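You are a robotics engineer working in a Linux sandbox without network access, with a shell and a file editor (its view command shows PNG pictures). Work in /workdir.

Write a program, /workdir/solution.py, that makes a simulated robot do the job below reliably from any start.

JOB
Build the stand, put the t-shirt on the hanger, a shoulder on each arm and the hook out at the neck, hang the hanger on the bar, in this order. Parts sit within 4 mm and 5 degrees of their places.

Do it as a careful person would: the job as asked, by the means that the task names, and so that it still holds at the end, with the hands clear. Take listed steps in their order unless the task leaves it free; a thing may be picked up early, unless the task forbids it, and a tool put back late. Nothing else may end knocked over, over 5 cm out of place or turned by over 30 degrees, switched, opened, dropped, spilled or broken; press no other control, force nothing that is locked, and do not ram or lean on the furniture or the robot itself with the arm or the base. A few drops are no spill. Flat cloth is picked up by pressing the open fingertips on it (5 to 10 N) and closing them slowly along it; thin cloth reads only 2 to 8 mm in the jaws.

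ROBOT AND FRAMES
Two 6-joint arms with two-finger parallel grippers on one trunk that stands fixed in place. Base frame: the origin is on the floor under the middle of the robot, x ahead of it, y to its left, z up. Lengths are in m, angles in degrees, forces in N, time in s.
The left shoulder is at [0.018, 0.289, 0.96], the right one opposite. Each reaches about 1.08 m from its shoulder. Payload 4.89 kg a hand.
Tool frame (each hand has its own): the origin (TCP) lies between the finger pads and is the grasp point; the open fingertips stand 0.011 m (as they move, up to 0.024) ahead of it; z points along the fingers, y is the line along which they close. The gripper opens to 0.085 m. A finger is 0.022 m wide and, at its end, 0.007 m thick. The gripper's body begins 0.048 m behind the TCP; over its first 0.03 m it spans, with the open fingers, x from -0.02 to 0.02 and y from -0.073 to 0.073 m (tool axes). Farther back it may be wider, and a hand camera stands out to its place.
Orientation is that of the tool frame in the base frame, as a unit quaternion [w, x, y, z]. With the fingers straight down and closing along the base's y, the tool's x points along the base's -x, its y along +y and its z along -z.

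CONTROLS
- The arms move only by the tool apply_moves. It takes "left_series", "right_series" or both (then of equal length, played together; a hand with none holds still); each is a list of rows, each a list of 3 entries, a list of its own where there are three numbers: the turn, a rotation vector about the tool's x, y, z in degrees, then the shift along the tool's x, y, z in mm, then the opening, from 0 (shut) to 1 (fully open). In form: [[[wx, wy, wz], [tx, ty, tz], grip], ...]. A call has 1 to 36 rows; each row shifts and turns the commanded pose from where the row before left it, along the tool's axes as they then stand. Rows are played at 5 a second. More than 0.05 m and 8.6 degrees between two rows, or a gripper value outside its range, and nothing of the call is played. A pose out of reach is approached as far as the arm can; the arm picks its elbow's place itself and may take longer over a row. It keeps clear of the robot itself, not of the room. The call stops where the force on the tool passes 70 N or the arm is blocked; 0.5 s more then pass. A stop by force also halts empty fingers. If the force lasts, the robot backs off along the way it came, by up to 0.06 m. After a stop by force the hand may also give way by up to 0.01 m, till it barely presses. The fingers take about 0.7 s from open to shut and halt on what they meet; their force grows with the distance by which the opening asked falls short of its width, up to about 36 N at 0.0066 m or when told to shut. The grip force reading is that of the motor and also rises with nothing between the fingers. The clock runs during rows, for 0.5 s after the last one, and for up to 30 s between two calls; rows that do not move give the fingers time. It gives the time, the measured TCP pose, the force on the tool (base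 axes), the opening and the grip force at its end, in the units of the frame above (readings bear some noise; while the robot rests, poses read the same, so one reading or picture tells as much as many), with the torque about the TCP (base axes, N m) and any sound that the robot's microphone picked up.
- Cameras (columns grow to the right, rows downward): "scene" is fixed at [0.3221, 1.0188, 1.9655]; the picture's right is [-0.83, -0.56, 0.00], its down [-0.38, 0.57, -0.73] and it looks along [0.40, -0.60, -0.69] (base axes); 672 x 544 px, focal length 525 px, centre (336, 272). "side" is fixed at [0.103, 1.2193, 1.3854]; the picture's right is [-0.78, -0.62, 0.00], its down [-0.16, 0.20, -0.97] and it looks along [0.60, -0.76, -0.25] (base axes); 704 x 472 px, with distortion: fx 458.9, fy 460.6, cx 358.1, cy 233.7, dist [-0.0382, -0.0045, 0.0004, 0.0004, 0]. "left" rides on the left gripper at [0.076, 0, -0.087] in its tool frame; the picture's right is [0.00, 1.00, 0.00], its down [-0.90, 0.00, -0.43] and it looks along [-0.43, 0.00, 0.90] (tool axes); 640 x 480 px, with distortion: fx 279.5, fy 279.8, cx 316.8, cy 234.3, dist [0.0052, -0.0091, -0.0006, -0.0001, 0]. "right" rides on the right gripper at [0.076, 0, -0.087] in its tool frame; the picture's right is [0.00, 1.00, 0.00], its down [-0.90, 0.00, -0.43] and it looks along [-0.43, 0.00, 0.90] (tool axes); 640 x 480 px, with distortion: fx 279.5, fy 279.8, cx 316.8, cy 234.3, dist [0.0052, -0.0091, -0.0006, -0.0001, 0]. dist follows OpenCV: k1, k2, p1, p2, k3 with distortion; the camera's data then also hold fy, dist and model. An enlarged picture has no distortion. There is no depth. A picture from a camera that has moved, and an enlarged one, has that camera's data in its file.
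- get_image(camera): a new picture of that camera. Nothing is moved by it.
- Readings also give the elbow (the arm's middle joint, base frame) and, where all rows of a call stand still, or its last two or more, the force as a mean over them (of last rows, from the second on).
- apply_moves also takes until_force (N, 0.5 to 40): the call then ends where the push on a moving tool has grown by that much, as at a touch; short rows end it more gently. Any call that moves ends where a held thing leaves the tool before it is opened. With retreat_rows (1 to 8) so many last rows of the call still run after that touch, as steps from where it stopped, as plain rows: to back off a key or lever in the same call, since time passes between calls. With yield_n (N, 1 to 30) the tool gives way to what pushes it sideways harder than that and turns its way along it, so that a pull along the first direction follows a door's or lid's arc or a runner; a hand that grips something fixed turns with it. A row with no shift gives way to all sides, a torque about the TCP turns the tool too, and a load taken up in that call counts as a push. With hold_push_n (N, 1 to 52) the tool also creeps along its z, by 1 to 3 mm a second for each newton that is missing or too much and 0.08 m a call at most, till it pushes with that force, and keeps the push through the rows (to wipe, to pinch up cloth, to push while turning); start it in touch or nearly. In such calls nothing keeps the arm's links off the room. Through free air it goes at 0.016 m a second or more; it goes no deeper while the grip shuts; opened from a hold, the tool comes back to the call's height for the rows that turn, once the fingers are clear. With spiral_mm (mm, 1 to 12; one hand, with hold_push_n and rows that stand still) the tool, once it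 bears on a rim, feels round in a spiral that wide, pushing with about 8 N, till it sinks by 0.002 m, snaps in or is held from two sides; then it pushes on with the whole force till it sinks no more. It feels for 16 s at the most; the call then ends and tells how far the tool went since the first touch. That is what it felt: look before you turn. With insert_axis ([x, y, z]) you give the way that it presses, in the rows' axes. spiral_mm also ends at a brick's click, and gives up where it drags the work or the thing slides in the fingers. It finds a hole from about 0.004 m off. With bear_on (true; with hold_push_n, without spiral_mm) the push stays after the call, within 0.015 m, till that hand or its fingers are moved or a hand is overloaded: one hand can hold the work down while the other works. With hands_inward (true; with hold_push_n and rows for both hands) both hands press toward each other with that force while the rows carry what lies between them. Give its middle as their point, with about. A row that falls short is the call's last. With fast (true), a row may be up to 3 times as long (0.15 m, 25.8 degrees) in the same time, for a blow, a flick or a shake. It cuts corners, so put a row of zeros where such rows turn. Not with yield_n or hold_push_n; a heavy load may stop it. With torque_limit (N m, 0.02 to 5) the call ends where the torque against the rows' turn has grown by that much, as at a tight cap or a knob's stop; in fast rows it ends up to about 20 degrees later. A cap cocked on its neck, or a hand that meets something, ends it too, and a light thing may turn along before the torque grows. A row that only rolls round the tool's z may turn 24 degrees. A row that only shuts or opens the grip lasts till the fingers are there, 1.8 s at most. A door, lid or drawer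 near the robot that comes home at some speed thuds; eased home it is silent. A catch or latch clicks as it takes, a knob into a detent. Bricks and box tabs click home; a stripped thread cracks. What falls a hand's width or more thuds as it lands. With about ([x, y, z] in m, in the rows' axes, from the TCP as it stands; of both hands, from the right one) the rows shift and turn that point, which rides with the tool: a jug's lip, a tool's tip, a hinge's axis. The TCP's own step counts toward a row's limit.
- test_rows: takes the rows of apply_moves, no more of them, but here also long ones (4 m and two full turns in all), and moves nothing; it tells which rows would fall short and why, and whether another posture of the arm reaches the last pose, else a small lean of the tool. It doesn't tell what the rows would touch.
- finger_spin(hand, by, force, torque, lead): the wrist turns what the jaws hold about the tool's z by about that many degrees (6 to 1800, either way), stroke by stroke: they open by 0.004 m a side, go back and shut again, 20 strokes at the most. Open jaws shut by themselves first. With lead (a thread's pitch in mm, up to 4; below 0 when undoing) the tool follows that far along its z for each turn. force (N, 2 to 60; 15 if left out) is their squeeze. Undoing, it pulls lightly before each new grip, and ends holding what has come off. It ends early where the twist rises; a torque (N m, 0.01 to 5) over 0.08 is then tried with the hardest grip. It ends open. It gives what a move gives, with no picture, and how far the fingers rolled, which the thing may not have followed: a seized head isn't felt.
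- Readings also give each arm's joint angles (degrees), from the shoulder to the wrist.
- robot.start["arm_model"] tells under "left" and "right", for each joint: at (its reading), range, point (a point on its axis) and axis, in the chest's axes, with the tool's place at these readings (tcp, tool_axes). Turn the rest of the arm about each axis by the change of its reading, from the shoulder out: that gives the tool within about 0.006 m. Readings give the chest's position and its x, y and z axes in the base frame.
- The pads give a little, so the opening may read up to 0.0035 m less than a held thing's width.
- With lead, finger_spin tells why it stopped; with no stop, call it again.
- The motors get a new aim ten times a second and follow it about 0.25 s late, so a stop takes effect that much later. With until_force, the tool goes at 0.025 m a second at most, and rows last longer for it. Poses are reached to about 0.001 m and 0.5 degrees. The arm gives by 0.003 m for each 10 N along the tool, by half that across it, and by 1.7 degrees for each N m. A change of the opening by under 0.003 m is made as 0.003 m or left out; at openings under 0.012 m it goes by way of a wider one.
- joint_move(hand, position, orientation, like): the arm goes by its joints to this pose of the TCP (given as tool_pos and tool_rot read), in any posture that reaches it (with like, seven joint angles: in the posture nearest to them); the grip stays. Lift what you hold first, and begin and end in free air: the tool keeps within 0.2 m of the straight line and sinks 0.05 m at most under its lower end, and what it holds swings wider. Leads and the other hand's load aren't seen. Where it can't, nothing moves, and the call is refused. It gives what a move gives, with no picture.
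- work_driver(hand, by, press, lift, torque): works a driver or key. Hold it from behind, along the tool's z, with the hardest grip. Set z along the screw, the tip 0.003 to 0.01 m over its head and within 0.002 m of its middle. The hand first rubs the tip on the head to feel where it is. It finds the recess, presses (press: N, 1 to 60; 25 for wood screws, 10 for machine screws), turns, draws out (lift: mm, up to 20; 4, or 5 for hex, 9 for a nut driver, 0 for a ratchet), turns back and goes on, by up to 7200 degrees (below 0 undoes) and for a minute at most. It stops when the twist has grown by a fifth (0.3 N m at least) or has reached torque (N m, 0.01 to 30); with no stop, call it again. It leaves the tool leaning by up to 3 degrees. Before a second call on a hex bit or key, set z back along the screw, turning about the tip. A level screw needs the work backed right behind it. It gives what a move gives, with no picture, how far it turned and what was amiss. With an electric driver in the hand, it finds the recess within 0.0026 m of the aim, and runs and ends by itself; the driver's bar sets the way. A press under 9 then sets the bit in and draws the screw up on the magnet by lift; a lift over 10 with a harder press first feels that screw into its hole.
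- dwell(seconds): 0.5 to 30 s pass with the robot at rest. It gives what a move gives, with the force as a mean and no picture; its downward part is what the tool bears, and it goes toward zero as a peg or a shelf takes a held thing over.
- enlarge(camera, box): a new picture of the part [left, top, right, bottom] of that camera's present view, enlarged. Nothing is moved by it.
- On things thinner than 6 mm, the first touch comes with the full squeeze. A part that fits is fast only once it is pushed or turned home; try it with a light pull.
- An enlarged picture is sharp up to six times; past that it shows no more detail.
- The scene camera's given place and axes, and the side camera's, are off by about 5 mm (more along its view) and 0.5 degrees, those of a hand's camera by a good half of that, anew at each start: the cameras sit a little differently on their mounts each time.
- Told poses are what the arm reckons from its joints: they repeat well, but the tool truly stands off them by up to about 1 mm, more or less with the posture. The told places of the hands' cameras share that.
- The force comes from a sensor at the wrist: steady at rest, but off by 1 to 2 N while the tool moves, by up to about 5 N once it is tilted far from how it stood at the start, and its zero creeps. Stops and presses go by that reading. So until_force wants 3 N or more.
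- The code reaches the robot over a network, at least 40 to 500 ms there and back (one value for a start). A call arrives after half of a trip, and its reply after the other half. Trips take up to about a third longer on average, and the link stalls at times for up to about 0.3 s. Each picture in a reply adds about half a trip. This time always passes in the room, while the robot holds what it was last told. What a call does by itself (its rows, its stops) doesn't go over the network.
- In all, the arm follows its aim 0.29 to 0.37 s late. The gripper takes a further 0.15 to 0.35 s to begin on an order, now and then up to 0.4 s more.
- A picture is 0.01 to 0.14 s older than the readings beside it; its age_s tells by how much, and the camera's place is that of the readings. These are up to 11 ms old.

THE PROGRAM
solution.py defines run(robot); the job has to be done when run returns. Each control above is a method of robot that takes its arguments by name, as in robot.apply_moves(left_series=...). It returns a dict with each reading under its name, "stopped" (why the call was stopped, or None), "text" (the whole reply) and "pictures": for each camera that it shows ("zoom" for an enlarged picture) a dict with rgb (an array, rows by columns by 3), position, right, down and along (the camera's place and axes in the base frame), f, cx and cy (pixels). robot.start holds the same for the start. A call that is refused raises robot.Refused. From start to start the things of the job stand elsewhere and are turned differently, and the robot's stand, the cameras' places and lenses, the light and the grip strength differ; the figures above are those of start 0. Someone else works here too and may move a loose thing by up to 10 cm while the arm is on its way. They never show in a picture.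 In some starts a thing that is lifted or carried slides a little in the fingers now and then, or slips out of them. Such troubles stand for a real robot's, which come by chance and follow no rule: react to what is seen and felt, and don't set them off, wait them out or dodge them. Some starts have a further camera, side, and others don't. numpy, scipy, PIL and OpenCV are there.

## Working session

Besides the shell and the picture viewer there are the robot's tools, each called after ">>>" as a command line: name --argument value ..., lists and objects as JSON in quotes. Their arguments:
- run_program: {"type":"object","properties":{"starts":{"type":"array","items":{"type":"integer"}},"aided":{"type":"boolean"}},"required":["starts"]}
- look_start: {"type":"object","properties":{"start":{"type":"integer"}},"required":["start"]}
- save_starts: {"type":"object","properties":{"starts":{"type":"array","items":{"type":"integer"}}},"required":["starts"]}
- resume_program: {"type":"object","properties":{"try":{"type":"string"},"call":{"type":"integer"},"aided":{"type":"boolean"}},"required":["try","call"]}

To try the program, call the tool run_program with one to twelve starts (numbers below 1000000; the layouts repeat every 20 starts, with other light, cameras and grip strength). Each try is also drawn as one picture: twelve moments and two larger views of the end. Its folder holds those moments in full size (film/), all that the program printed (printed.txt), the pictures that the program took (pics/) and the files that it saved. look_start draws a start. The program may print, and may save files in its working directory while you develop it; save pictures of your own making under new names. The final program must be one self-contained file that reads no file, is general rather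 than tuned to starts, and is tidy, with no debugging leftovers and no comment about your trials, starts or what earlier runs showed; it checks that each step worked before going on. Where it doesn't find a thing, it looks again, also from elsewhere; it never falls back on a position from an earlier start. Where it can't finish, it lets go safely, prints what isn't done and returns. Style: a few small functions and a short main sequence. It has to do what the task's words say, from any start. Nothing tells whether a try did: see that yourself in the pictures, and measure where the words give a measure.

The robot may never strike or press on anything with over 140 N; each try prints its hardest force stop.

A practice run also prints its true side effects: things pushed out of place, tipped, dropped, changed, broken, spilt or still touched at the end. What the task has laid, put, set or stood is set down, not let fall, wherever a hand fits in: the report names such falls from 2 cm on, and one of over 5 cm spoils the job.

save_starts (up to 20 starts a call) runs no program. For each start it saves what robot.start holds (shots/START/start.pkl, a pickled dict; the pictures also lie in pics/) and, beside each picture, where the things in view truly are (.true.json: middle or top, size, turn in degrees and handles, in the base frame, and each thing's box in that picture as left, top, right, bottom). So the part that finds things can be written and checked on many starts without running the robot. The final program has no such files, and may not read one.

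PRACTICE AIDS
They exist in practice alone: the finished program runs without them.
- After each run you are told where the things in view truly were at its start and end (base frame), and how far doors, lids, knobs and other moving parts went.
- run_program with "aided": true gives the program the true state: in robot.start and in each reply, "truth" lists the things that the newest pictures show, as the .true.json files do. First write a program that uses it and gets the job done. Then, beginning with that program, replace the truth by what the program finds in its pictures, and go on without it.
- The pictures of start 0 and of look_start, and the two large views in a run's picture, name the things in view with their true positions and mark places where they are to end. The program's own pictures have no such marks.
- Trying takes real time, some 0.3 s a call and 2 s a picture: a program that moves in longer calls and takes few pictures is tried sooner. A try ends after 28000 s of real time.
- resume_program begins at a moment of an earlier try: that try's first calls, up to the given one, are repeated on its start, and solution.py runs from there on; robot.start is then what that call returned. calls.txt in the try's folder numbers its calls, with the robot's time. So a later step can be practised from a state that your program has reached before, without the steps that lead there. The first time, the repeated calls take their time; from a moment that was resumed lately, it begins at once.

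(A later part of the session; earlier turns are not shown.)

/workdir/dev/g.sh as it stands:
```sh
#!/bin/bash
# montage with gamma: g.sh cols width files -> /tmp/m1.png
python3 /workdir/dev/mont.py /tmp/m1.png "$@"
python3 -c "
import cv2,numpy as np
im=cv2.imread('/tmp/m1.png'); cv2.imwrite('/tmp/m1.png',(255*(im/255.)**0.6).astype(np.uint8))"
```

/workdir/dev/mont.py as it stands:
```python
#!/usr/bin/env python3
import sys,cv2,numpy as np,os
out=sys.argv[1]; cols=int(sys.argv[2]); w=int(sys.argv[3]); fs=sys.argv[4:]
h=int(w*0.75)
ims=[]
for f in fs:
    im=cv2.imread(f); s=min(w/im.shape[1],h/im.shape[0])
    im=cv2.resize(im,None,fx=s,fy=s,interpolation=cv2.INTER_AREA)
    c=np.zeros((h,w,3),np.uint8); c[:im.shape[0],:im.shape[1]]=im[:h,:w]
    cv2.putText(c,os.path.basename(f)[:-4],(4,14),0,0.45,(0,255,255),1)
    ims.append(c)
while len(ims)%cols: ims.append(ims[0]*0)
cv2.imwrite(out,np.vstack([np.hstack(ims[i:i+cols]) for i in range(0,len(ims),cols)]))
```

```bash
cd /workdir; cp -r src dev/src_026; for n in 11 12 18 2; do echo "== $n"; cut -c11-330 runs/026_start$n/log.txt | grep -v "stop None\|cal " | sed 's/  */ /g; s/gaps //; s/tilt/t/' ; done
```

```text
== 11
t=0.0] {'slide': 0.04, 'height': 0.045, 'nose': 0.022, 'settle': 0} 
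t=51.6] stop stopped in row 14 (right hand): the force on the tool passed its limit at 70 N (the readings are from after th [] 
t=113.6] sleeve err [2,0,-0] 
t=136.2] neck az -82 at [46,3,-315] lip [-8,8,3] 1.12 1.14
t=138.8] b 0.0021 0.0224 F [-3.7 -0.7 -0.4] neckR [1,-2,39] sl ['14,85,-86', '34,127,-267', '-59,66,-238', '20,91,294'] 
t=143.1] d 0.0021 0.0018 F [-3.3 -0.5 0. ] neckR [-33,-3,8] sl ['-31,70,-55', '-24,115,-237', '-103,43,-209', '-33,75,325'] 
t=157.8] mouth 0.0511 0.0018 F [0. 0.5 0.3] neckR [-17,-1,30] sl ['206,278,-68', '226,63,-68', '219,-61,-62', '99,318,-64'] 
t=177.8] pick left hanger 1.00 err [2,0,1] y-98 t90 gap 0.0063 #3:84
t=177.8] measured [1.8,-0.0,-2.6] [-0. 4.0825 0. ] lean 6 #4:78
t=188.0] e 0.0063 0.0018 F [-0.5 0.4 0.6] neckR [-17,-0,31] tcp [-222,47,-161] FL [-0.1474 -0.0003 0.4881] TL [0.0347 0.01 0.0412] hanger [-1,-1,3] t 87 dyaw -0 neckH [-239,39,-132] sl ['-385,-15,-319', '-458,-17,72'] 
t=191.1] f 0.0063 0.0018 F [-0.5 0.1 0.5] neckR [-18,5,30] tcp [-83,37,-127] FL [-0.2539 0.2038 0.7169] TL [0.0797 0.0107 0.0461] hanger [-0,-2,2] t 87 dyaw 0 neckH [-104,30,-99] sl ['-180,-26,-301', '-348,-27,60'] 
t=194.2] h 0.0063 0.0018 F [-0.8 0.5 0.3] neckR [-20,9,30] tcp [60,38,-124] FL [0.9894 0.4901 0.8549] TL [ 0.1752 -0.0204 -0.0425] hanger [-1,-2,3] t 87 dyaw -0 neckH [29,35,-105] sl ['108,-20,-277', '-241,-23,-63'] 
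t=198.4] i 0.0063 0.0018 F [-7.1 14.7 2.5] neckR [-28,18,32] tcp [153,-5,-142] FL [ 11.3067 -1.3424 -10.7544] TL [-0.0498 -0.1896 0.1102] hanger [-1,-2,3] t 85 dyaw -3 neckH [112,-2,-121] sl ['117,-77,-270', '-177,-44,-89'] 
t=201.1] j 0.0063 0.0046 F [-15.1 41.1 2.1] neckR [-17,35,20] tcp [186,-8,-121] FL [ 35.2292 -3.4317 -24.4712] TL [ 0.1421 -0.4694 0.2106] hanger [1,-3,3] t 84 dyaw -4 neckH [143,-6,-116] sl ['117,-89,-270', '-165,-7,-111'] 
t=203.8] k 0.0066 0.0021 F [-11.6 48.9 1. ] neckR [-3,43,2] tcp [203,-4,-90] FL [ 42.0242 -2.3311 -21.3359] TL [ 0.1439 -0.3318 0.2051] hanger [1,-3,2] t 83 dyaw -4 neckH [160,-3,-94] sl ['143,-82,-265', '-139,-7,-113'] 
t=206.1] l 0.0066 0.0018 F [-3.6 4.7 -0.7] neckR [-9,36,7] tcp [174,3,-51] FL [ 5.6794 0.4515 -1.929 ] TL [ 0.0643 0.0118 -0.0287] hanger [1,-2,2] t 83 dyaw -3 neckH [138,4,-61] sl ['193,-71,-237', '-138,-1,-118'] 
t=208.9] p 0.0066 0.0018 F [-1.7 -0.9 0.4] neckR [1,0,28] tcp [58,30,-21] FL [-0.562 -0.0015 0.9023] TL [0.0711 0.0002 0.062 ] hanger [0,-3,2] t 84 dyaw -2 neckH [40,13,-34] sl ['228,-83,-165', '-151,-0,-126'] 
t=218.0] q 0.0063 0.0168 F [-2.6 -0.4 0.2] neckR [90,-16,222] tcp [-105,-5,104] FL [-0.337 -0.0589 -2.7135] TL [-0.3168 0.0067 0.0385] hanger [1,-4,2] t 41 dyaw -3 neckH [72,-20,-57] sl ['-124,-367,-343', '105,-389,-383', '220,-173,-189', '-214,-21,-132'] 
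t=225.9] r 0.0063 0.0049 F [-3.3 -0.1 2.7] neckR [60,1,133] tcp [-32,1,46] FL [-0.132 -2.9831 -4.3753] TL [-0.2441 0.0345 0.0679] hanger [1,1,1] t 49 dyaw 2 neckH [72,3,-56] sl ['-115,-371,-346', '141,-361,-390', '241,-133,-195', '-214,-31,-131'] 
t=235.4] measured [0.5,-0.0,-0.5] [-0. -1.5517 -0. ] lean -20 #5:68
t=235.4] z 0.0259 0.0049 F [-2.7 -1.2 -1.4] neckR [61,11,115] tcp [-31,-0,47] FL [ 0.0566 1.1913 -1.8104] TL [-0.3253 -0.0805 -0.0792] hanger [-0,-1,1] t 2 dyaw 4 neckH [53,12,-52] sl ['-99,-53,-540', '64,11,-581', '237,30,-265', '-229,-27,-141'] 
t=239.4] x 0.0259 0.0049 F [-2.5 -0.5 -1.2] neckR [62,10,110] tcp [-31,-0,47] FL [ 0.4414 1.9601 -1.9833] TL [-0.3824 -0.0433 -0.1627] hanger [-1,-1,0] t 1 dyaw 4 neckH [48,11,-51] sl ['-113,-49,-547', '89,23,-586', '236,42,-260', '-233,-18,-147'] 
t=242.8] y 0.0259 0.0049 F [-2.7 -0.7 -1.4] neckR [64,10,106] tcp [-31,-0,47] FL [-0.3183 1.4473 -1.8039] TL [-0.3279 -0.088 -0.0394] hanger [-1,-0,-0] t 1 dyaw 4 neckH [44,11,-51] sl ['-125,-56,-550', '92,20,-587', '224,50,-257', '-238,-27,-150'] 
== 12
t=0.0] {'slide': 0.035, 'height': 0.06, 'roll': 20, 'side': 0.05, 'over': 0, 'settle': 0.06} 
t=124.9] sleeve err [1,1,-1] 
t=148.2] neck az -103 at [55,0,-317] lip [-8,7,-1] 0.66 1.16
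t=151.2] b 0.0019 0.0237 F [ 4. -3. -0.5] neckR [-1,2,40] sl ['45,90,-89', '79,116,-271', '-27,89,-242', '48,89,283'] 
t=156.2] d 0.0019 0.0019 F [ 4. -2.4 -0.3] neckR [-29,0,5] sl ['-5,88,-63', '23,120,-245', '-77,76,-217', '-6,88,309'] 
t=172.4] mouth 0.0512 0.0019 F [ 0.7 -2.8 1.4] neckR [-21,4,23] sl ['212,268,-83', '228,31,-84', '209,-94,-72', '112,295,-82'] 
t=191.8] pick left hanger 1.00 err [2,1,1] y-88 t90 gap 0.0067 #3:84
t=191.8] measured [1.2,-0.0,-3.2] [-0. 4.9794 -0. ] lean 18 #4:82
t=203.5] e 0.0067 0.0019 F [ 1.2 -3.3 1.5] neckR [-21,5,23] tcp [-217,59,-169] FL [ 0.9428 -0.1987 0.3489] TL [ 0.0257 -0.02 -0.121 ] hanger [-2,1,2] t 90 dyaw 1 neckH [-234,59,-143] sl ['-361,-12,-343', '-446,-22,49'] 
t=206.9] f 0.0067 0.0019 F [ 0.3 -3.1 1. ] neckR [-19,7,22] tcp [-84,55,-126] FL [ 0.1171 -0.6 0.6295] TL [ 0.064 -0.02 0.0024] hanger [-2,1,2] t 89 dyaw 1 neckH [-104,55,-105] sl ['-154,-21,-318', '-338,-27,45'] 
t=210.7] h 0.0067 0.0019 F [-0.2 -1.5 1.1] neckR [-20,9,26] tcp [60,35,-151] FL [ 0.91 -0.4002 -0.7361] TL [ 0.0163 -0.0899 0.016 ] hanger [-2,0,2] t 90 dyaw 1 neckH [32,35,-132] sl ['157,-18,-247', '-228,-29,-67'] 
t=215.3] i 0.007 0.0019 F [-4.6 11.7 1.4] neckR [-26,18,30] tcp [154,-7,-139] FL [11.3916 -1.8168 -9.8016] TL [ 0.0862 -0.1901 0.1607] hanger [1,-5,3] t 80 dyaw -3 neckH [115,-4,-119] sl ['161,-77,-240', '-174,-55,-93'] 
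t=218.1] j 0.0083 0.0048 F [-9.6 23.1 2.5] neckR [-17,37,20] tcp [199,-2,-128] FL [ 5.7001 -3.6734 -14.7127] TL [ 0.2105 -0.9401 0.1164] hanger [4,-6,3] t 80 dyaw -7 neckH [155,0,-119] sl ['162,-75,-248', '-149,-49,-110'] 
t=221.3] k 0.0083 0.0016 F [-2.8 18.9 -0.1] neckR [-6,29,4] tcp [206,-7,-94] FL [ 13.8369 -3.118 -10.8715] TL [ 0.056 -0.7513 0.3146] hanger [3,-8,3] t 75 dyaw -5 neckH [178,-4,-102] sl ['170,-75,-236', '-122,-64,-108'] 
t=223.9] l 0.007 0.0016 F [ 2.9 1. -1. ] neckR [-10,22,10] tcp [159,1,-42] FL [ 0.2953 -0.6967 0.2177] TL [0.042 0.0397 0.1023] hanger [1,-8,3] t 72 dyaw -4 neckH [137,2,-56] sl ['191,-68,-194', '-132,-45,-121'] 
t=227.2] p 0.007 0.0016 F [ 2.2 -3.3 0.2] neckR [-7,11,27] tcp [56,30,-20] FL [-1.5811 0.0051 0.0002] TL [-0.0123 0.1202 0.0565] hanger [1,-3,2] t 82 dyaw -4 neckH [28,20,-26] sl ['189,-17,-165', '-161,-14,-119'] 
t=237.0] q 0.007 0.0166 F [ 3.7 -3.3 -0.2] neckR [63,-4,243] tcp [-105,1,103] FL [ 2.179 -0.5536 -0.2744] TL [ 0.0639 -0.0703 -0.291 ] hanger [2,-3,2] t 41 dyaw -3 neckH [101,-4,-40] sl ['-108,-368,-313', '99,-383,-356', '177,-200,-187', '-171,-10,-116'] 
t=245.9] r 0.007 0.0048 F [ 4.1 -3.4 2.5] neckR [38,15,158] tcp [-32,2,45] FL [ 2.4163 -2.0364 -1.9221] TL [ 0.3371 -0.0565 -0.2604] hanger [1,1,2] t 48 dyaw 1 neckH [103,16,-44] sl ['-84,-369,-323', '128,-357,-371', '200,-166,-195', '-171,-17,-114'] 
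t=256.3] measured [0.5,-0.0,1.0] [ 0. -2.2088 -0. ] lean -20 #5:66
t=256.3] z 0.0269 0.0048 F [ 2.9 -2.8 -1.6] neckR [47,9,132] tcp [-31,1,45] FL [ 2.5887 -0.617 1.8077] TL [ 0.2883 0.1396 -0.2816] hanger [0,0,0] t 4 dyaw 5 neckH [73,10,-48] sl ['-70,-77,-523', '76,-11,-572', '229,7,-279', '-208,-20,-120'] 
t=260.8] x 0.0269 0.0048 F [ 2.9 -2.9 -1.8] neckR [48,10,129] tcp [-31,1,45] FL [ 1.9286 -0.0787 1.7928] TL [ 0.2532 0.1185 -0.2008] hanger [0,1,-0] t 3 dyaw 5 neckH [70,11,-48] sl ['-62,-70,-526', '84,-13,-574', '235,-2,-274', '-210,-18,-122'] 
t=264.4] y 0.0269 0.0048 F [ 3.4 -3. -1.6] neckR [50,9,126] tcp [-31,1,45] FL [ 1.8087 -0.4672 1.6002] TL [ 0.2263 0.1114 -0.1802] hanger [0,0,-0] t 2 dyaw 4 neckH [66,11,-49] sl ['-73,-68,-530', '84,-15,-574', '228,15,-272', '-217,-22,-132'] 
== 18
t=0.0] {'slide': 0.04, 'height': 0.055, 'lean': 40, 'side': 0.05} 
t=107.5] sleeve err [-1,-1,-1] 
t=131.3] neck az -91 at [57,2,-317] lip [-11,13,-5] 0.91 1.21
t=133.7] b 0.0015 0.0225 F [-1.8 2.9 0.5] neckR [-1,-0,42] sl ['26,89,-89', '54,125,-270', '-42,87,-243', '29,97,285'] 
t=138.2] d 0.0015 0.0015 F [-2. 3.2 1. ] neckR [-34,-3,8] sl ['-20,74,-59', '-6,119,-241', '-85,57,-216', '-25,86,314'] 
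t=152.7] mouth 0.0513 0.0015 F [-0.2 0.1 0.7] neckR [-25,5,30] sl ['227,267,-78', '233,53,-77', '234,-61,-50', '133,302,-71'] 
t=170.1] pick left hanger 1.00 err [-1,-0,1] y-81 t90 gap 0.0063 #3:84
t=170.1] measured [1.0,0.0,-1.1] [-0. 4.228 0. ] lean 6 #4:80
t=177.5] e 0.0063 0.0015 F [0. 0. 0.5] neckR [-25,5,30] tcp [-216,53,-168] FL [ 0.1213 0.2007 -0.2739] TL [-0.0416 -0.0002 -0.0295] hanger [-0,1,2] t 90 dyaw -0 neckH [-231,46,-133] sl ['-404,3,-318', '-459,-18,54'] 
t=180.6] f 0.0063 0.0015 F [-0.3 -0.3 1.5] neckR [-23,9,30] tcp [-83,49,-127] FL [ 0.2624 -0.4973 0.4731] TL [ 0.047 -0.0102 -0.0262] hanger [-1,0,2] t 90 dyaw 0 neckH [-103,41,-95] sl ['-203,-1,-302', '-353,-21,45'] 
t=183.6] h 0.0063 0.0015 F [-0.5 0.3 0.8] neckR [-23,10,32] tcp [60,37,-124] FL [0.8826 0.1933 0.6274] TL [ 0.1213 -0.0599 -0.047 ] hanger [-1,0,1] t 89 dyaw -0 neckH [25,36,-103] sl ['71,2,-293', '-245,-24,-70'] 
t=187.6] i 0.0063 0.0021 F [-5.3 12.2 2.5] neckR [-31,19,35] tcp [154,-4,-143] FL [ 9.1718 -1.5256 -8.6476] TL [-0.0062 -0.1799 0.0672] hanger [1,-2,2] t 85 dyaw -3 neckH [109,-1,-121] sl ['139,-82,-275', '-173,-46,-84'] 
t=190.3] j 0.0063 0.0021 F [-9.6 35.7 0.4] neckR [-16,45,18] tcp [190,-7,-123] FL [ 28.228 -3.1641 -19.4128] TL [ 0.0934 -0.3794 0.1696] hanger [2,-2,2] t 85 dyaw -5 neckH [140,-4,-110] sl ['134,-89,-274', '-165,-10,-107'] 
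t=192.9] k 0.0072 0.0021 F [-5.2 46. -0.7] neckR [-3,43,2] tcp [202,-4,-91] FL [ 38.7712 -2.6693 -19.6966] TL [ 0.0408 -0.5694 0.1682] hanger [4,-3,2] t 84 dyaw -6 neckH [159,-2,-94] sl ['147,-86,-266', '-143,-12,-114'] 
t=195.2] l 0.0069 0.0015 F [-1.6 6.5 -1.5] neckR [-8,35,7] tcp [171,0,-49] FL [ 3.4174 -0.7212 -1.7696] TL [-0.005 0.0504 -0.0404] hanger [2,-3,2] t 82 dyaw -4 neckH [135,1,-59] sl ['192,-77,-239', '-141,-6,-116'] 
t=198.2] p 0.0069 0.0015 F [-1.4 1.3 -0.9] neckR [-3,9,25] tcp [57,29,-20] FL [-1.6367 -0.1017 0.2022] TL [0.0711 0.08 0.1012] hanger [2,-2,2] t 84 dyaw -4 neckH [34,18,-26] sl ['192,-17,-184', '-187,-5,-113'] 
t=207.1] q 0.0069 0.0168 F [-1.6 2.7 -0.4] neckR [74,7,242] tcp [-107,-1,103] FL [ 0.192 -2.3398 -1.8785] TL [-0.2014 -0.0721 -0.1012] hanger [1,-3,2] t 44 dyaw -4 neckH [95,4,-50] sl ['-128,-349,-351', '107,-378,-379', '200,-195,-184', '-189,-15,-125'] 
t=215.2] r 0.0069 0.0048 F [-1.5 3.7 2.8] neckR [45,15,150] tcp [-32,1,47] FL [-0.2456 -5.4356 -2.8502] TL [-0.0196 -0.0389 -0.0002] hanger [2,1,1] t 49 dyaw -1 neckH [94,16,-46] sl ['-120,-345,-357', '133,-359,-384', '218,-170,-189', '-188,-19,-126'] 
t=224.4] measured [1.0,0.0,-3.0] [-0. -4.711 -0. ] lean -20 #5:64
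t=224.4] z 0.0267 0.0048 F [-1.4 2.3 -1.6] neckR [51,8,129] tcp [-29,-1,52] FL [-0.3216 -1.0774 -2.075 ] TL [-0.1588 -0.1086 -0.0563] hanger [-1,-1,3] t 4 dyaw 2 neckH [68,8,-48] sl ['-101,-52,-523', '40,5,-570', '218,-35,-282', '-215,-15,-123'] 
t=228.2] x 0.0267 0.0048 F [-1. 2.5 -2.4] neckR [53,10,126] tcp [-29,-1,52] FL [-0.0068 -1.3965 -2.1954] TL [-0.1621 -0.0801 -0.0788] hanger [-0,-1,4] t 1 dyaw 2 neckH [63,9,-48] sl ['-95,-43,-527', '56,6,-572', '229,-34,-272', '-214,-13,-126'] 
t=231.4] y 0.0267 0.0048 F [-1. 2. -2.2] neckR [59,10,120] tcp [-29,-1,52] FL [-0.2087 -1.151 -2.2003] TL [-0.1807 -0.0914 -0.07 ] hanger [-1,-1,4] t 1 dyaw 2 neckH [56,10,-51] sl ['-104,-40,-531', '49,8,-575', '240,-19,-267', '-220,-12,-134'] 
== 2
t=0.0] {'slide': 0.035, 'height': 0.065, 'ease': 0.015, 'lean': 55, 'settle': 0, 'last': 0.05} 
t=99.4] sleeve err [1,-2,-1] 
t=126.4] neck az -92 at [51,2,-317] lip [-10,2,9] 0.66 1.28
t=128.7] b 0.0025 0.0232 F [-4.8 0.9 2.8] neckR [0,-1,41] sl ['22,83,-98', '33,123,-280', '-36,30,-248', '32,96,288'] 
t=133.2] d 0.0025 0.0015 F [-5.4 2. 3.1] neckR [-31,1,4] sl ['-26,72,-71', '-27,114,-253', '-76,21,-223', '-22,85,314'] 
t=147.5] mouth 0.0508 0.0015 F [-1.5 0.9 -1.5] neckR [-24,-4,24] sl ['211,241,-72', '225,35,-88', '206,-86,-83', '128,291,-81'] 
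t=165.5] pick left hanger 1.00 err [2,-1,1] y-88 t90 gap 0.0075 #3:84
t=165.5] measured [4.6,0.0,-5.4] [-0. 4.8475 -0. ] lean 28 #4:77
t=175.5] e 0.0075 0.0015 F [-0.3 0.4 -0.8] neckR [-24,-4,24] tcp [-232,65,-170] FL [0.3055 0.5017 1.0977] TL [ 0.1675 -0.0101 -0.0393] hanger [-6,-1,2] t 90 dyaw 5 neckH [-252,71,-143] sl ['-389,-17,-326', '-460,-15,52'] 
t=178.7] f 0.0075 0.0015 F [-0.5 1.1 -0.3] neckR [-22,1,23] tcp [-85,57,-127] FL [-0.8168 -0.098 1.2622] TL [0.1381 0.051 0.1155] hanger [-6,0,3] t 90 dyaw 4 neckH [-106,62,-103] sl ['-184,-26,-309', '-347,-24,41'] 
t=181.7] h 0.0075 0.0015 F [-0.6 0.9 -0.5] neckR [-21,11,26] tcp [60,37,-124] FL [-0.198 -0.0011 0.3013] TL [0.0955 0.009 0.1225] hanger [-6,0,2] t 89 dyaw 4 neckH [32,38,-103] sl ['112,-23,-277', '-241,-23,-73'] 
t=185.8] i 0.008 0.0015 F [-6.2 16.9 1.4] neckR [-27,18,31] tcp [154,-5,-140] FL [ 12.8453 -1.4516 -10.9576] TL [ 0.1624 -0.139 0.1277] hanger [-2,-6,4] t 79 dyaw -1 neckH [114,-3,-119] sl ['117,-82,-270', '-181,-47,-111'] 
t=188.4] j 0.0092 0.0035 F [-12.2 34.7 5.4] neckR [-17,37,20] tcp [196,-6,-127] FL [ 8.8681 -1.4802 -16.2128] TL [ 0.3276 -0.8176 0.4077] hanger [0,-7,4] t 78 dyaw -6 neckH [152,-4,-119] sl ['119,-85,-273', '-150,-49,-131'] 
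t=191.2] k 0.0088 0.0015 F [-6.2 41.2 5.3] neckR [-6,28,3] tcp [199,-4,-90] FL [ 34.0182 -0.8769 -17.1858] TL [ 0.2587 -0.3243 0.4535] hanger [1,-7,4] t 75 dyaw -6 neckH [171,-1,-97] sl ['135,-84,-255', '-128,-33,-124'] 
t=193.5] l 0.0075 0.0015 F [-2.4 5. 5.6] neckR [-12,24,11] tcp [169,1,-47] FL [ 2.5651 -0.1574 -0.0749] TL [0.1748 0.0509 0.1665] hanger [-2,-8,4] t 74 dyaw -2 neckH [144,3,-62] sl ['172,-78,-230', '-125,-36,-131'] 
t=196.3] p 0.0067 0.0015 F [-2.1 -9.2 0.6] neckR [-4,11,23] tcp [56,28,-24] FL [-9.7484 1.4747 3.6281] TL [0.1729 0.16 0.3502] hanger [-5,-14,7] t 63 dyaw 6 neckH [33,18,-27] sl ['188,-86,-188', '-134,-64,-106'] 
t=205.5] q 0.0067 0.0168 F [-3.2 0.7 3.6] neckR [105,-4,231] tcp [-108,-0,103] FL [ 0.2718 -2.1863 -1.283 ] TL [-0.1808 0.0564 -0.0673] hanger [-6,-16,7] t 20 dyaw 12 neckH [73,-5,-75] sl ['-102,-391,-296', '78,-394,-353', '146,-212,-188', '-186,-87,-83'] 
t=213.2] r 0.006 0.006 F [-1.4 -0.1 2.9] neckR [89,49,114] tcp [-32,1,45] FL [-1.6571 -1.0064 -1.761 ] TL [ 0.0701 0.0031 -0.0195] hanger [-5,-13,7] t 26 dyaw 43 neckH [45,48,-77] sl ['0,-405,-311', '134,-311,-409', '160,-99,-248', '-136,-169,-51'] 
t=222.5] measured [-5.3,-0.0,4.5] [ 0. 0.4864 -0. ] lean -19 #5:50
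t=222.5] z 0.026 0.006 F [-3. 0.3 1.6] neckR [79,33,99] tcp [-28,1,40] FL [ 0.3549 -0.7858 -0.3957] TL [ 0.0323 0.0159 -0.0001] hanger [-1,-12,1] t 23 dyaw 43 neckH [40,32,-67] sl ['-82,-194,-489', '-9,-75,-574', '162,57,-320', '-161,-188,-61'] 
t=226.4] x 0.026 0.006 F [-2.3 0. 2. ] neckR [86,31,91] tcp [-28,1,40] FL [-0.2453 -0.4349 -1.1003] TL [-0.087 -0.031 0.0798] hanger [-0,-12,1] t 23 dyaw 42 neckH [31,30,-71] sl ['-82,-191,-492', '-3,-83,-575', '171,74,-315', '-165,-186,-65'] 
t=229.6] y 0.026 0.0055 F [-3. 1.3 2.5] neckR [84,25,85] tcp [-28,1,40] FL [ 0.1453 -0.5476 -1.3997] TL [-0.1353 -0.0142 0.0301] hanger [-5,-10,-0] t 20 dyaw 33 neckH [25,24,-67] sl ['-119,-183,-500', '3,-75,-593', '189,71,-308', '-205,-153,-74'] 
```

```bash
cd /workdir && dev/g.sh 4 480 runs/026_start{11,12,18,2}/z_left.png runs/026_start{11,12,18,2}/x_left.png runs/026_start{11,12,18,2}/y_left.png
```

```text
(no output)
```

View /tmp/m1.png

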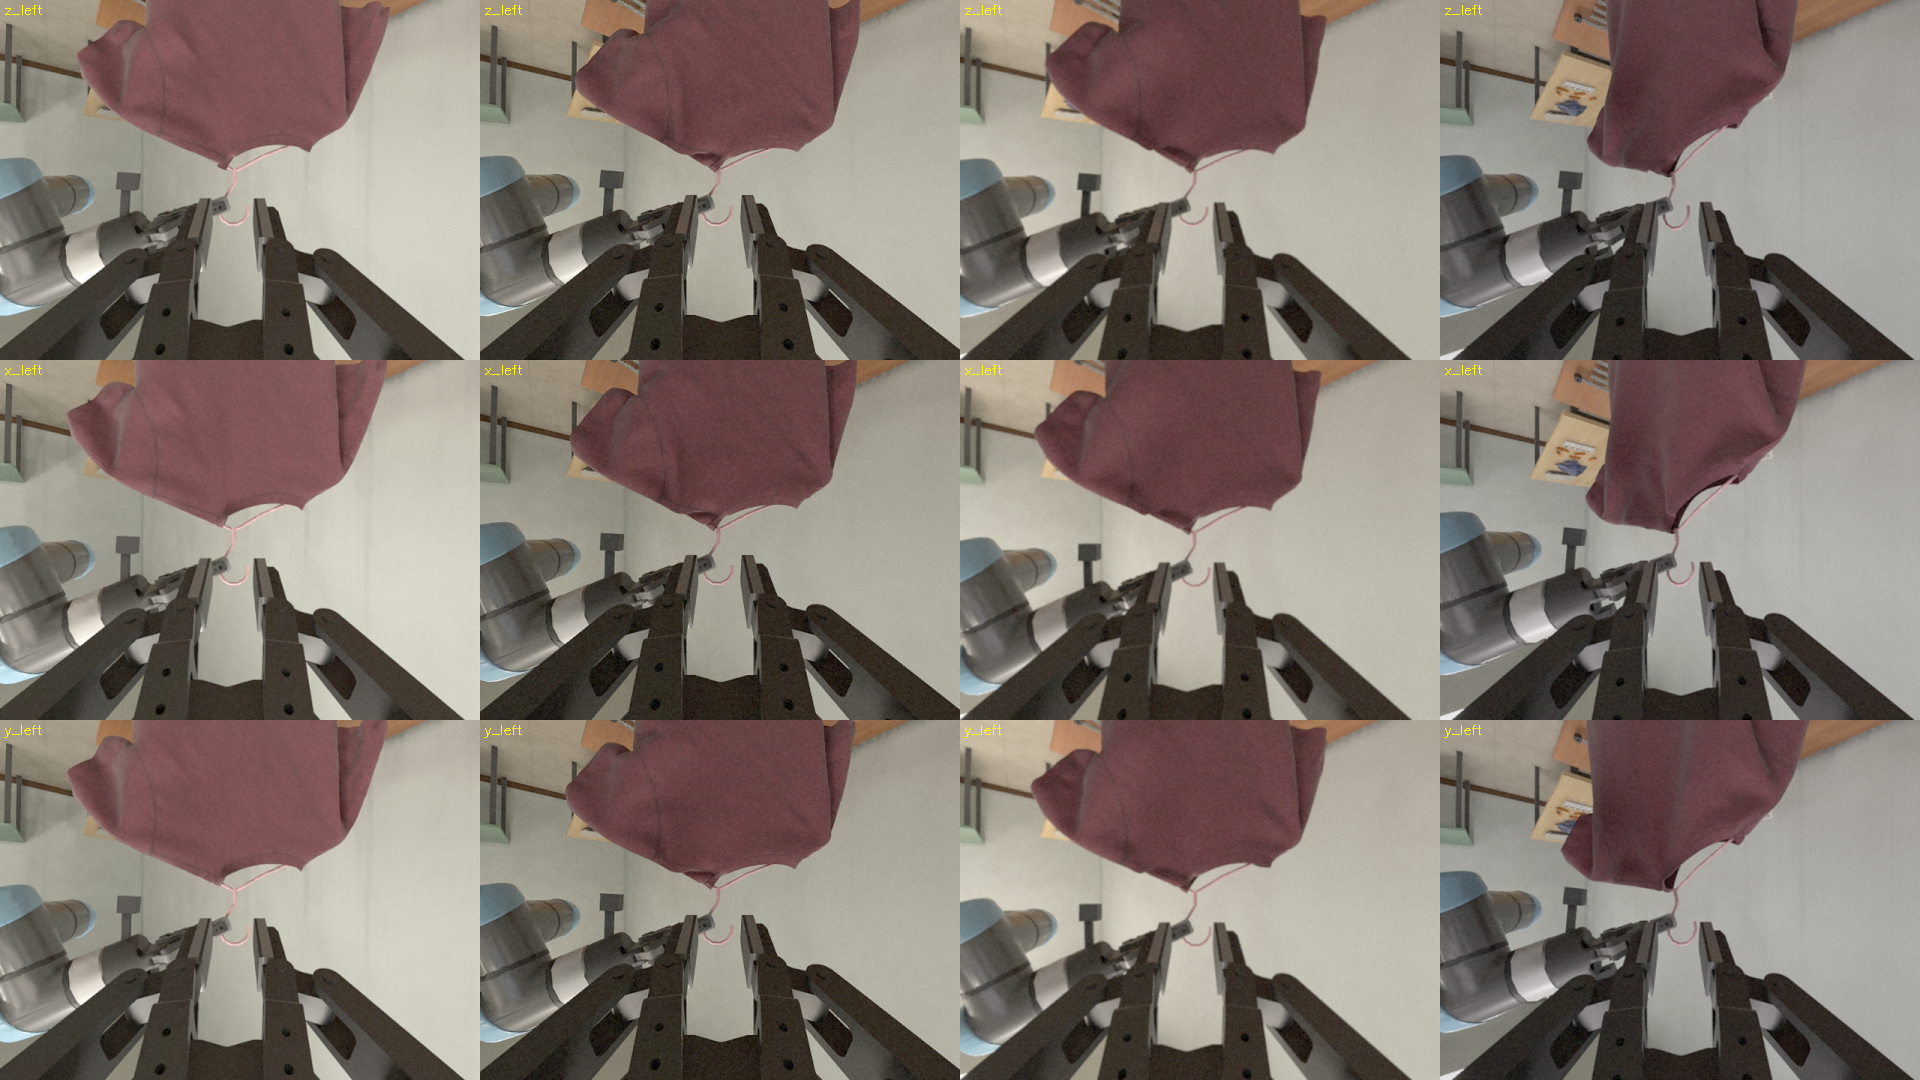

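```bash
cd /workdir && for n in 1 10 16 5 13; do echo "== $n"; cut -c11-330 runs/026_start$n/log.txt | grep -v "stop None\|cal \|] b \|] e \|] f \|pick left" | sed 's/  */ /g; s/gaps //; s/tilt/t/; s/ sl .*//; s/\(\.[0-9][0-9]\)[0-9][0-9]\([] ]\)/\1\2/3g' ; done
```

```text
== 1
t=0.0] {} 
t=109.5] sleeve err [0,-0,-1] 
t=133.1] neck az -99 at [65,1,-314] lip [-9,2,10] 0.79 1.15
t=140.5] d 0.002 0.0016 F [0.9 1.9 2. ] neckR [-26,1,9]
t=156.9] mouth 0.0512 0.0016 F [ 2.1 0.3 -0.2] neckR [-23,2,24]
t=176.6] measured [2.2,-0.0,-2.6] [-0. 2.2623 -0. ] lean 12 #4:78
t=193.6] h 0.0064 0.0016 F [1. 0.3 1.3] neckR [-20,7,29] tcp [60,37,-125] FL [ 0.08 -0.50 0.18] TL [-0.08 -0.101 0.04] hanger [-2,0,2] t 89 dyaw 2 neckH [28,35,-108]
t=198.1] i 0.0064 0.002 F [-3.9 14.3 1.7] neckR [-26,14,31] tcp [155,-9,-140] FL [ 10.7152 -1.62 -11.58] TL [-0.10 -0.15 0.06] hanger [0,-6,3] t 81 dyaw -0 neckH [116,-7,-122]
t=200.8] j 0.0068 0.0029 F [-7. 44.2 2.6] neckR [-14,33,21] tcp [187,-9,-122] FL [ 34.14 -3.95 -25.42] TL [ 0.18 -0.43 0.32] hanger [0,-6,3] t 81 dyaw -2 neckH [146,-9,-118]
t=203.6] k 0.0075 0.004 F [-4.7 62.8 3.8] neckR [-4,33,9] tcp [204,1,-90] FL [ 23.1306 -2.29 -16.38] TL [-0.04 -0.67 0.25] hanger [2,-6,3] t 79 dyaw -4 neckH [171,-0,-99]
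t=206.2] stop stopped in row 7 (left hand): the force on the tool passed its limit at 70 N (the readings are from after the [] 
t=206.2] !! GAVE UP Failed('the collar does not follow: stopped in row 7 (left hand): the force on the tool passed its limit at 70 N (the readings are from after the stop); the commanded pose is now the measured one') 
== 10
t=0.0] {'height': 0.05, 'ease': 0.03, 'over': 0} 
t=106.5] sleeve err [0,-0,-1] 
t=130.0] neck az -58 at [65,6,-316] lip [-2,-7,11] 1.12 1.23
t=137.6] d 0.0015 0.0015 F [ 1.4 1.2 -5.7] neckR [-24,1,7]
t=153.8] mouth 0.0512 0.0015 F [ 1.2 -0.1 -3. ] neckR [-17,0,20]
t=173.0] measured [2.8,-0.0,-2.8] [ 0. 0.9456 -0. ] lean 14 #4:81
t=191.4] h 0.0064 0.0015 F [ 1.5 -0.1 -2.4] neckR [-17,4,19] tcp [61,36,-151] FL [ 0.76 -0.601 0.61] TL [ 0.05 -0.02 -0.04] hanger [-4,-1,2] t 90 dyaw 2 neckH [38,37,-139]
t=195.5] i 0.0064 0.0015 F [ 1.4 1. -4. ] neckR [-17,3,20] tcp [162,-3,-146] FL [-0.26 -1.30 0.353 ] TL [ 0.01 -0.01 0.058 ] hanger [-4,-0,2] t 89 dyaw 3 neckH [136,-1,-142]
t=198.1] j 0.0064 0.0015 F [-0.3 1.8 -4.4] neckR [-14,8,17] tcp [203,-4,-130] FL [-0.35 -1.39 0.41] TL [0.01 0.01 0.07] hanger [-4,0,2] t 90 dyaw 2 neckH [183,-4,-142]
t=198.1] !! GAVE UP Failed('the hanger did not go into the neck') 
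== 16
t=0.0] {'slide': 0.02, 'height': 0.07, 'nose': 0.028, 'over': 0, 'settle': 0.1} 
t=39.1] stop stopped in row 10 (left hand): the held thing left the tool; the commanded pose is now the measured one ['heard: thud'] 
t=60.4] stop stopped in row 10 (left hand): the held thing left the tool; the commanded pose is now the measured one ['heard: thud, thud, thud, thud'] 
t=123.9] sleeve err [1,-1,-1] 
t=147.5] neck az -95 at [48,1,-309] lip [-12,7,5] 1.10 1.31
t=154.9] d 0.0019 0.0019 F [1. 0.9 0.1] neckR [-13,1,5]
t=169.9] mouth 0.0513 0.0016 F [-0.4 -0.9 -2.7] neckR [-13,-0,8]
t=188.9] measured [2.4,0.0,-3.8] [-0. 5.367 -0. ] lean 8 #4:72
t=206.1] h 0.0067 0.0016 F [-1.9 0.4 -3.1] neckR [-15,-0,9] tcp [60,36,-150] FL [ 0.31 -0.398 -0.86] TL [ 0.05 -0.11 0.10] hanger [-2,-0,3] t 89 dyaw -0 neckH [44,42,-145]
t=210.6] i 0.0073 0.0019 F [-4. 14.4 -1.5] neckR [-15,0,12] tcp [151,-6,-143] FL [11.89 -1.04 -9.57] TL [ 0.10 -0.48 0.27] hanger [1,-4,4] t 83 dyaw -5 neckH [132,-2,-141]
t=213.3] j 0.0081 0.0051 F [-7.5 22.1 3. ] neckR [-14,6,13] tcp [201,-2,-128] FL [ 13.06 -3.19 -14.39] TL [ 0.05 -0.93 0.15] hanger [3,-4,4] t 82 dyaw -7 neckH [183,2,-137]
t=216.4] k 0.0081 0.0049 F [-1.3 34.8 3.2] neckR [-13,12,10] tcp [200,-7,-89] FL [ 29.25 -1.90 -14.29] TL [ 0.10 -0.38 0.34] hanger [2,-5,4] t 81 dyaw -7 neckH [189,-3,-105]
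t=218.7] l 0.0084 0.0027 F [ 4.2 -52.9 -7.8] neckR [-14,11,12] tcp [201,0,-63] FL [-50.441 6.54 21.66] TL [-0.192 -0.59 -0.15] hanger [3,-5,5] t 79 dyaw -10 neckH [189,3,-81]
t=220.6] stop stopped in row 3 (left hand): the force on the tool passed its limit at 98 N (the readings are from after the [] 
t=220.6] !! GAVE UP Failed('the collar does not follow: stopped in row 3 (left hand): the force on the tool passed its limit at 98 N (the readings are from after the stop); the commanded pose is now the measured one') 
== 5
t=0.0] {'height': 0.055, 'ease': 0.02, 'roll': -25, 'rho': 0.042, 'last': 0.05} 
t=49.8] stop stopped in row 12 (right hand): the force on the tool passed its limit at 138 N (the readings are from after t [] 
t=115.7] sleeve err [0,2,-1] 
t=140.2] neck az -81 at [48,3,-318] lip [-4,9,-2] 1.07 1.25
t=148.2] d 0.002 0.002 F [-1.1 0.8 3.1] neckR [-26,0,6]
t=164.5] mouth 0.0508 0.0015 F [0.1 0.6 0.8] neckR [-24,1,20]
t=184.3] measured [2.3,-0.0,-3.0] [-0. 3.8462 0. ] lean 6 #4:69
t=203.9] h 0.0065 0.0015 F [0. 1.1 0.7] neckR [-20,5,21] tcp [60,37,-125] FL [ 0.09 -0.39 -1.38] TL [-0.156 -0.02 0.037 ] hanger [-2,-1,2] t 90 dyaw 2 neckH [34,40,-111]
t=209.1] i 0.0067 0.0015 F [-5.2 11.3 2.5] neckR [-24,10,26] tcp [155,-6,-141] FL [ 8.16 -1.65 -9.04] TL [-0.15 -0.15 0.12] hanger [-0,-4,3] t 84 dyaw -2 neckH [121,-2,-129]
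t=212.0] j 0.0075 0.0035 F [-9.4 11.9 3.5] neckR [-16,23,19] tcp [198,-2,-127] FL [ 5.98 -3.61 -13.10] TL [ 0.02 -0.90 0.27] hanger [2,-4,3] t 83 dyaw -6 neckH [164,-0,-128]
t=215.6] k 0.0075 0.0015 F [-5.4 26.7 2.1] neckR [-7,27,4] tcp [195,-6,-89] FL [ 25.41 -2.50 -12.78] TL [-0.10 -0.53 0.20] hanger [2,-4,2] t 82 dyaw -6 neckH [168,-3,-97]
t=218.2] l 0.0088 0.0015 F [ 6.7 -61.2 -9.9] neckR [-10,27,5] tcp [200,-1,-64] FL [-55.17 7.19 23.61] TL [-0.37 -0.81 -0.21] hanger [3,-4,4] t 81 dyaw -10 neckH [172,1,-73]
t=220.2] stop stopped in row 2 (right hand): the force on the tool passed its limit at 86 N (the readings are from after the [] 
t=220.2] !! GAVE UP Failed('the collar does not follow: stopped in row 2 (right hand): the force on the tool passed its limit at 86 N (the readings are from after the stop); the commanded pose is now the measured one') 
== 13
t=0.0] {'slide': 0.025, 'height': 0.045, 'ease': 0.03, 'side': 0.03, 'nose': 0.022, 'rho': 0.048} 
t=97.1] sleeve err [-1,2,-1] 
t=118.2] neck az -92 at [22,2,-331] lip [46,-11,49] 0.54 0.18
t=123.8] d 0.0016 0.0 F [-1.7 0.2 -0.5] neckR [-27,22,29]
t=127.0] !! the right hand missed the collar 
t=128.8] neck az -36 at [15,8,-333] lip [22,-50,-12] 0.18 0.27
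t=131.7] 1b 0.0016 0.0228 F [-2.1 1. -0.4] neckR [-4,3,50]
t=135.3] 1d 0.0016 0.0008 F [-1.9 0.9 -0.5] neckR [-23,26,31]
t=146.7] !! GAVE UP Failed('the collar slipped') 
```

```bash
cd /workdir && dev/g.sh 4 480 runs/026_start{11,12,18,2,1,10,16,5}/mouth_left.png runs/026_start{11,12,18,2}/j_right.png
```

```text
(no output)
```

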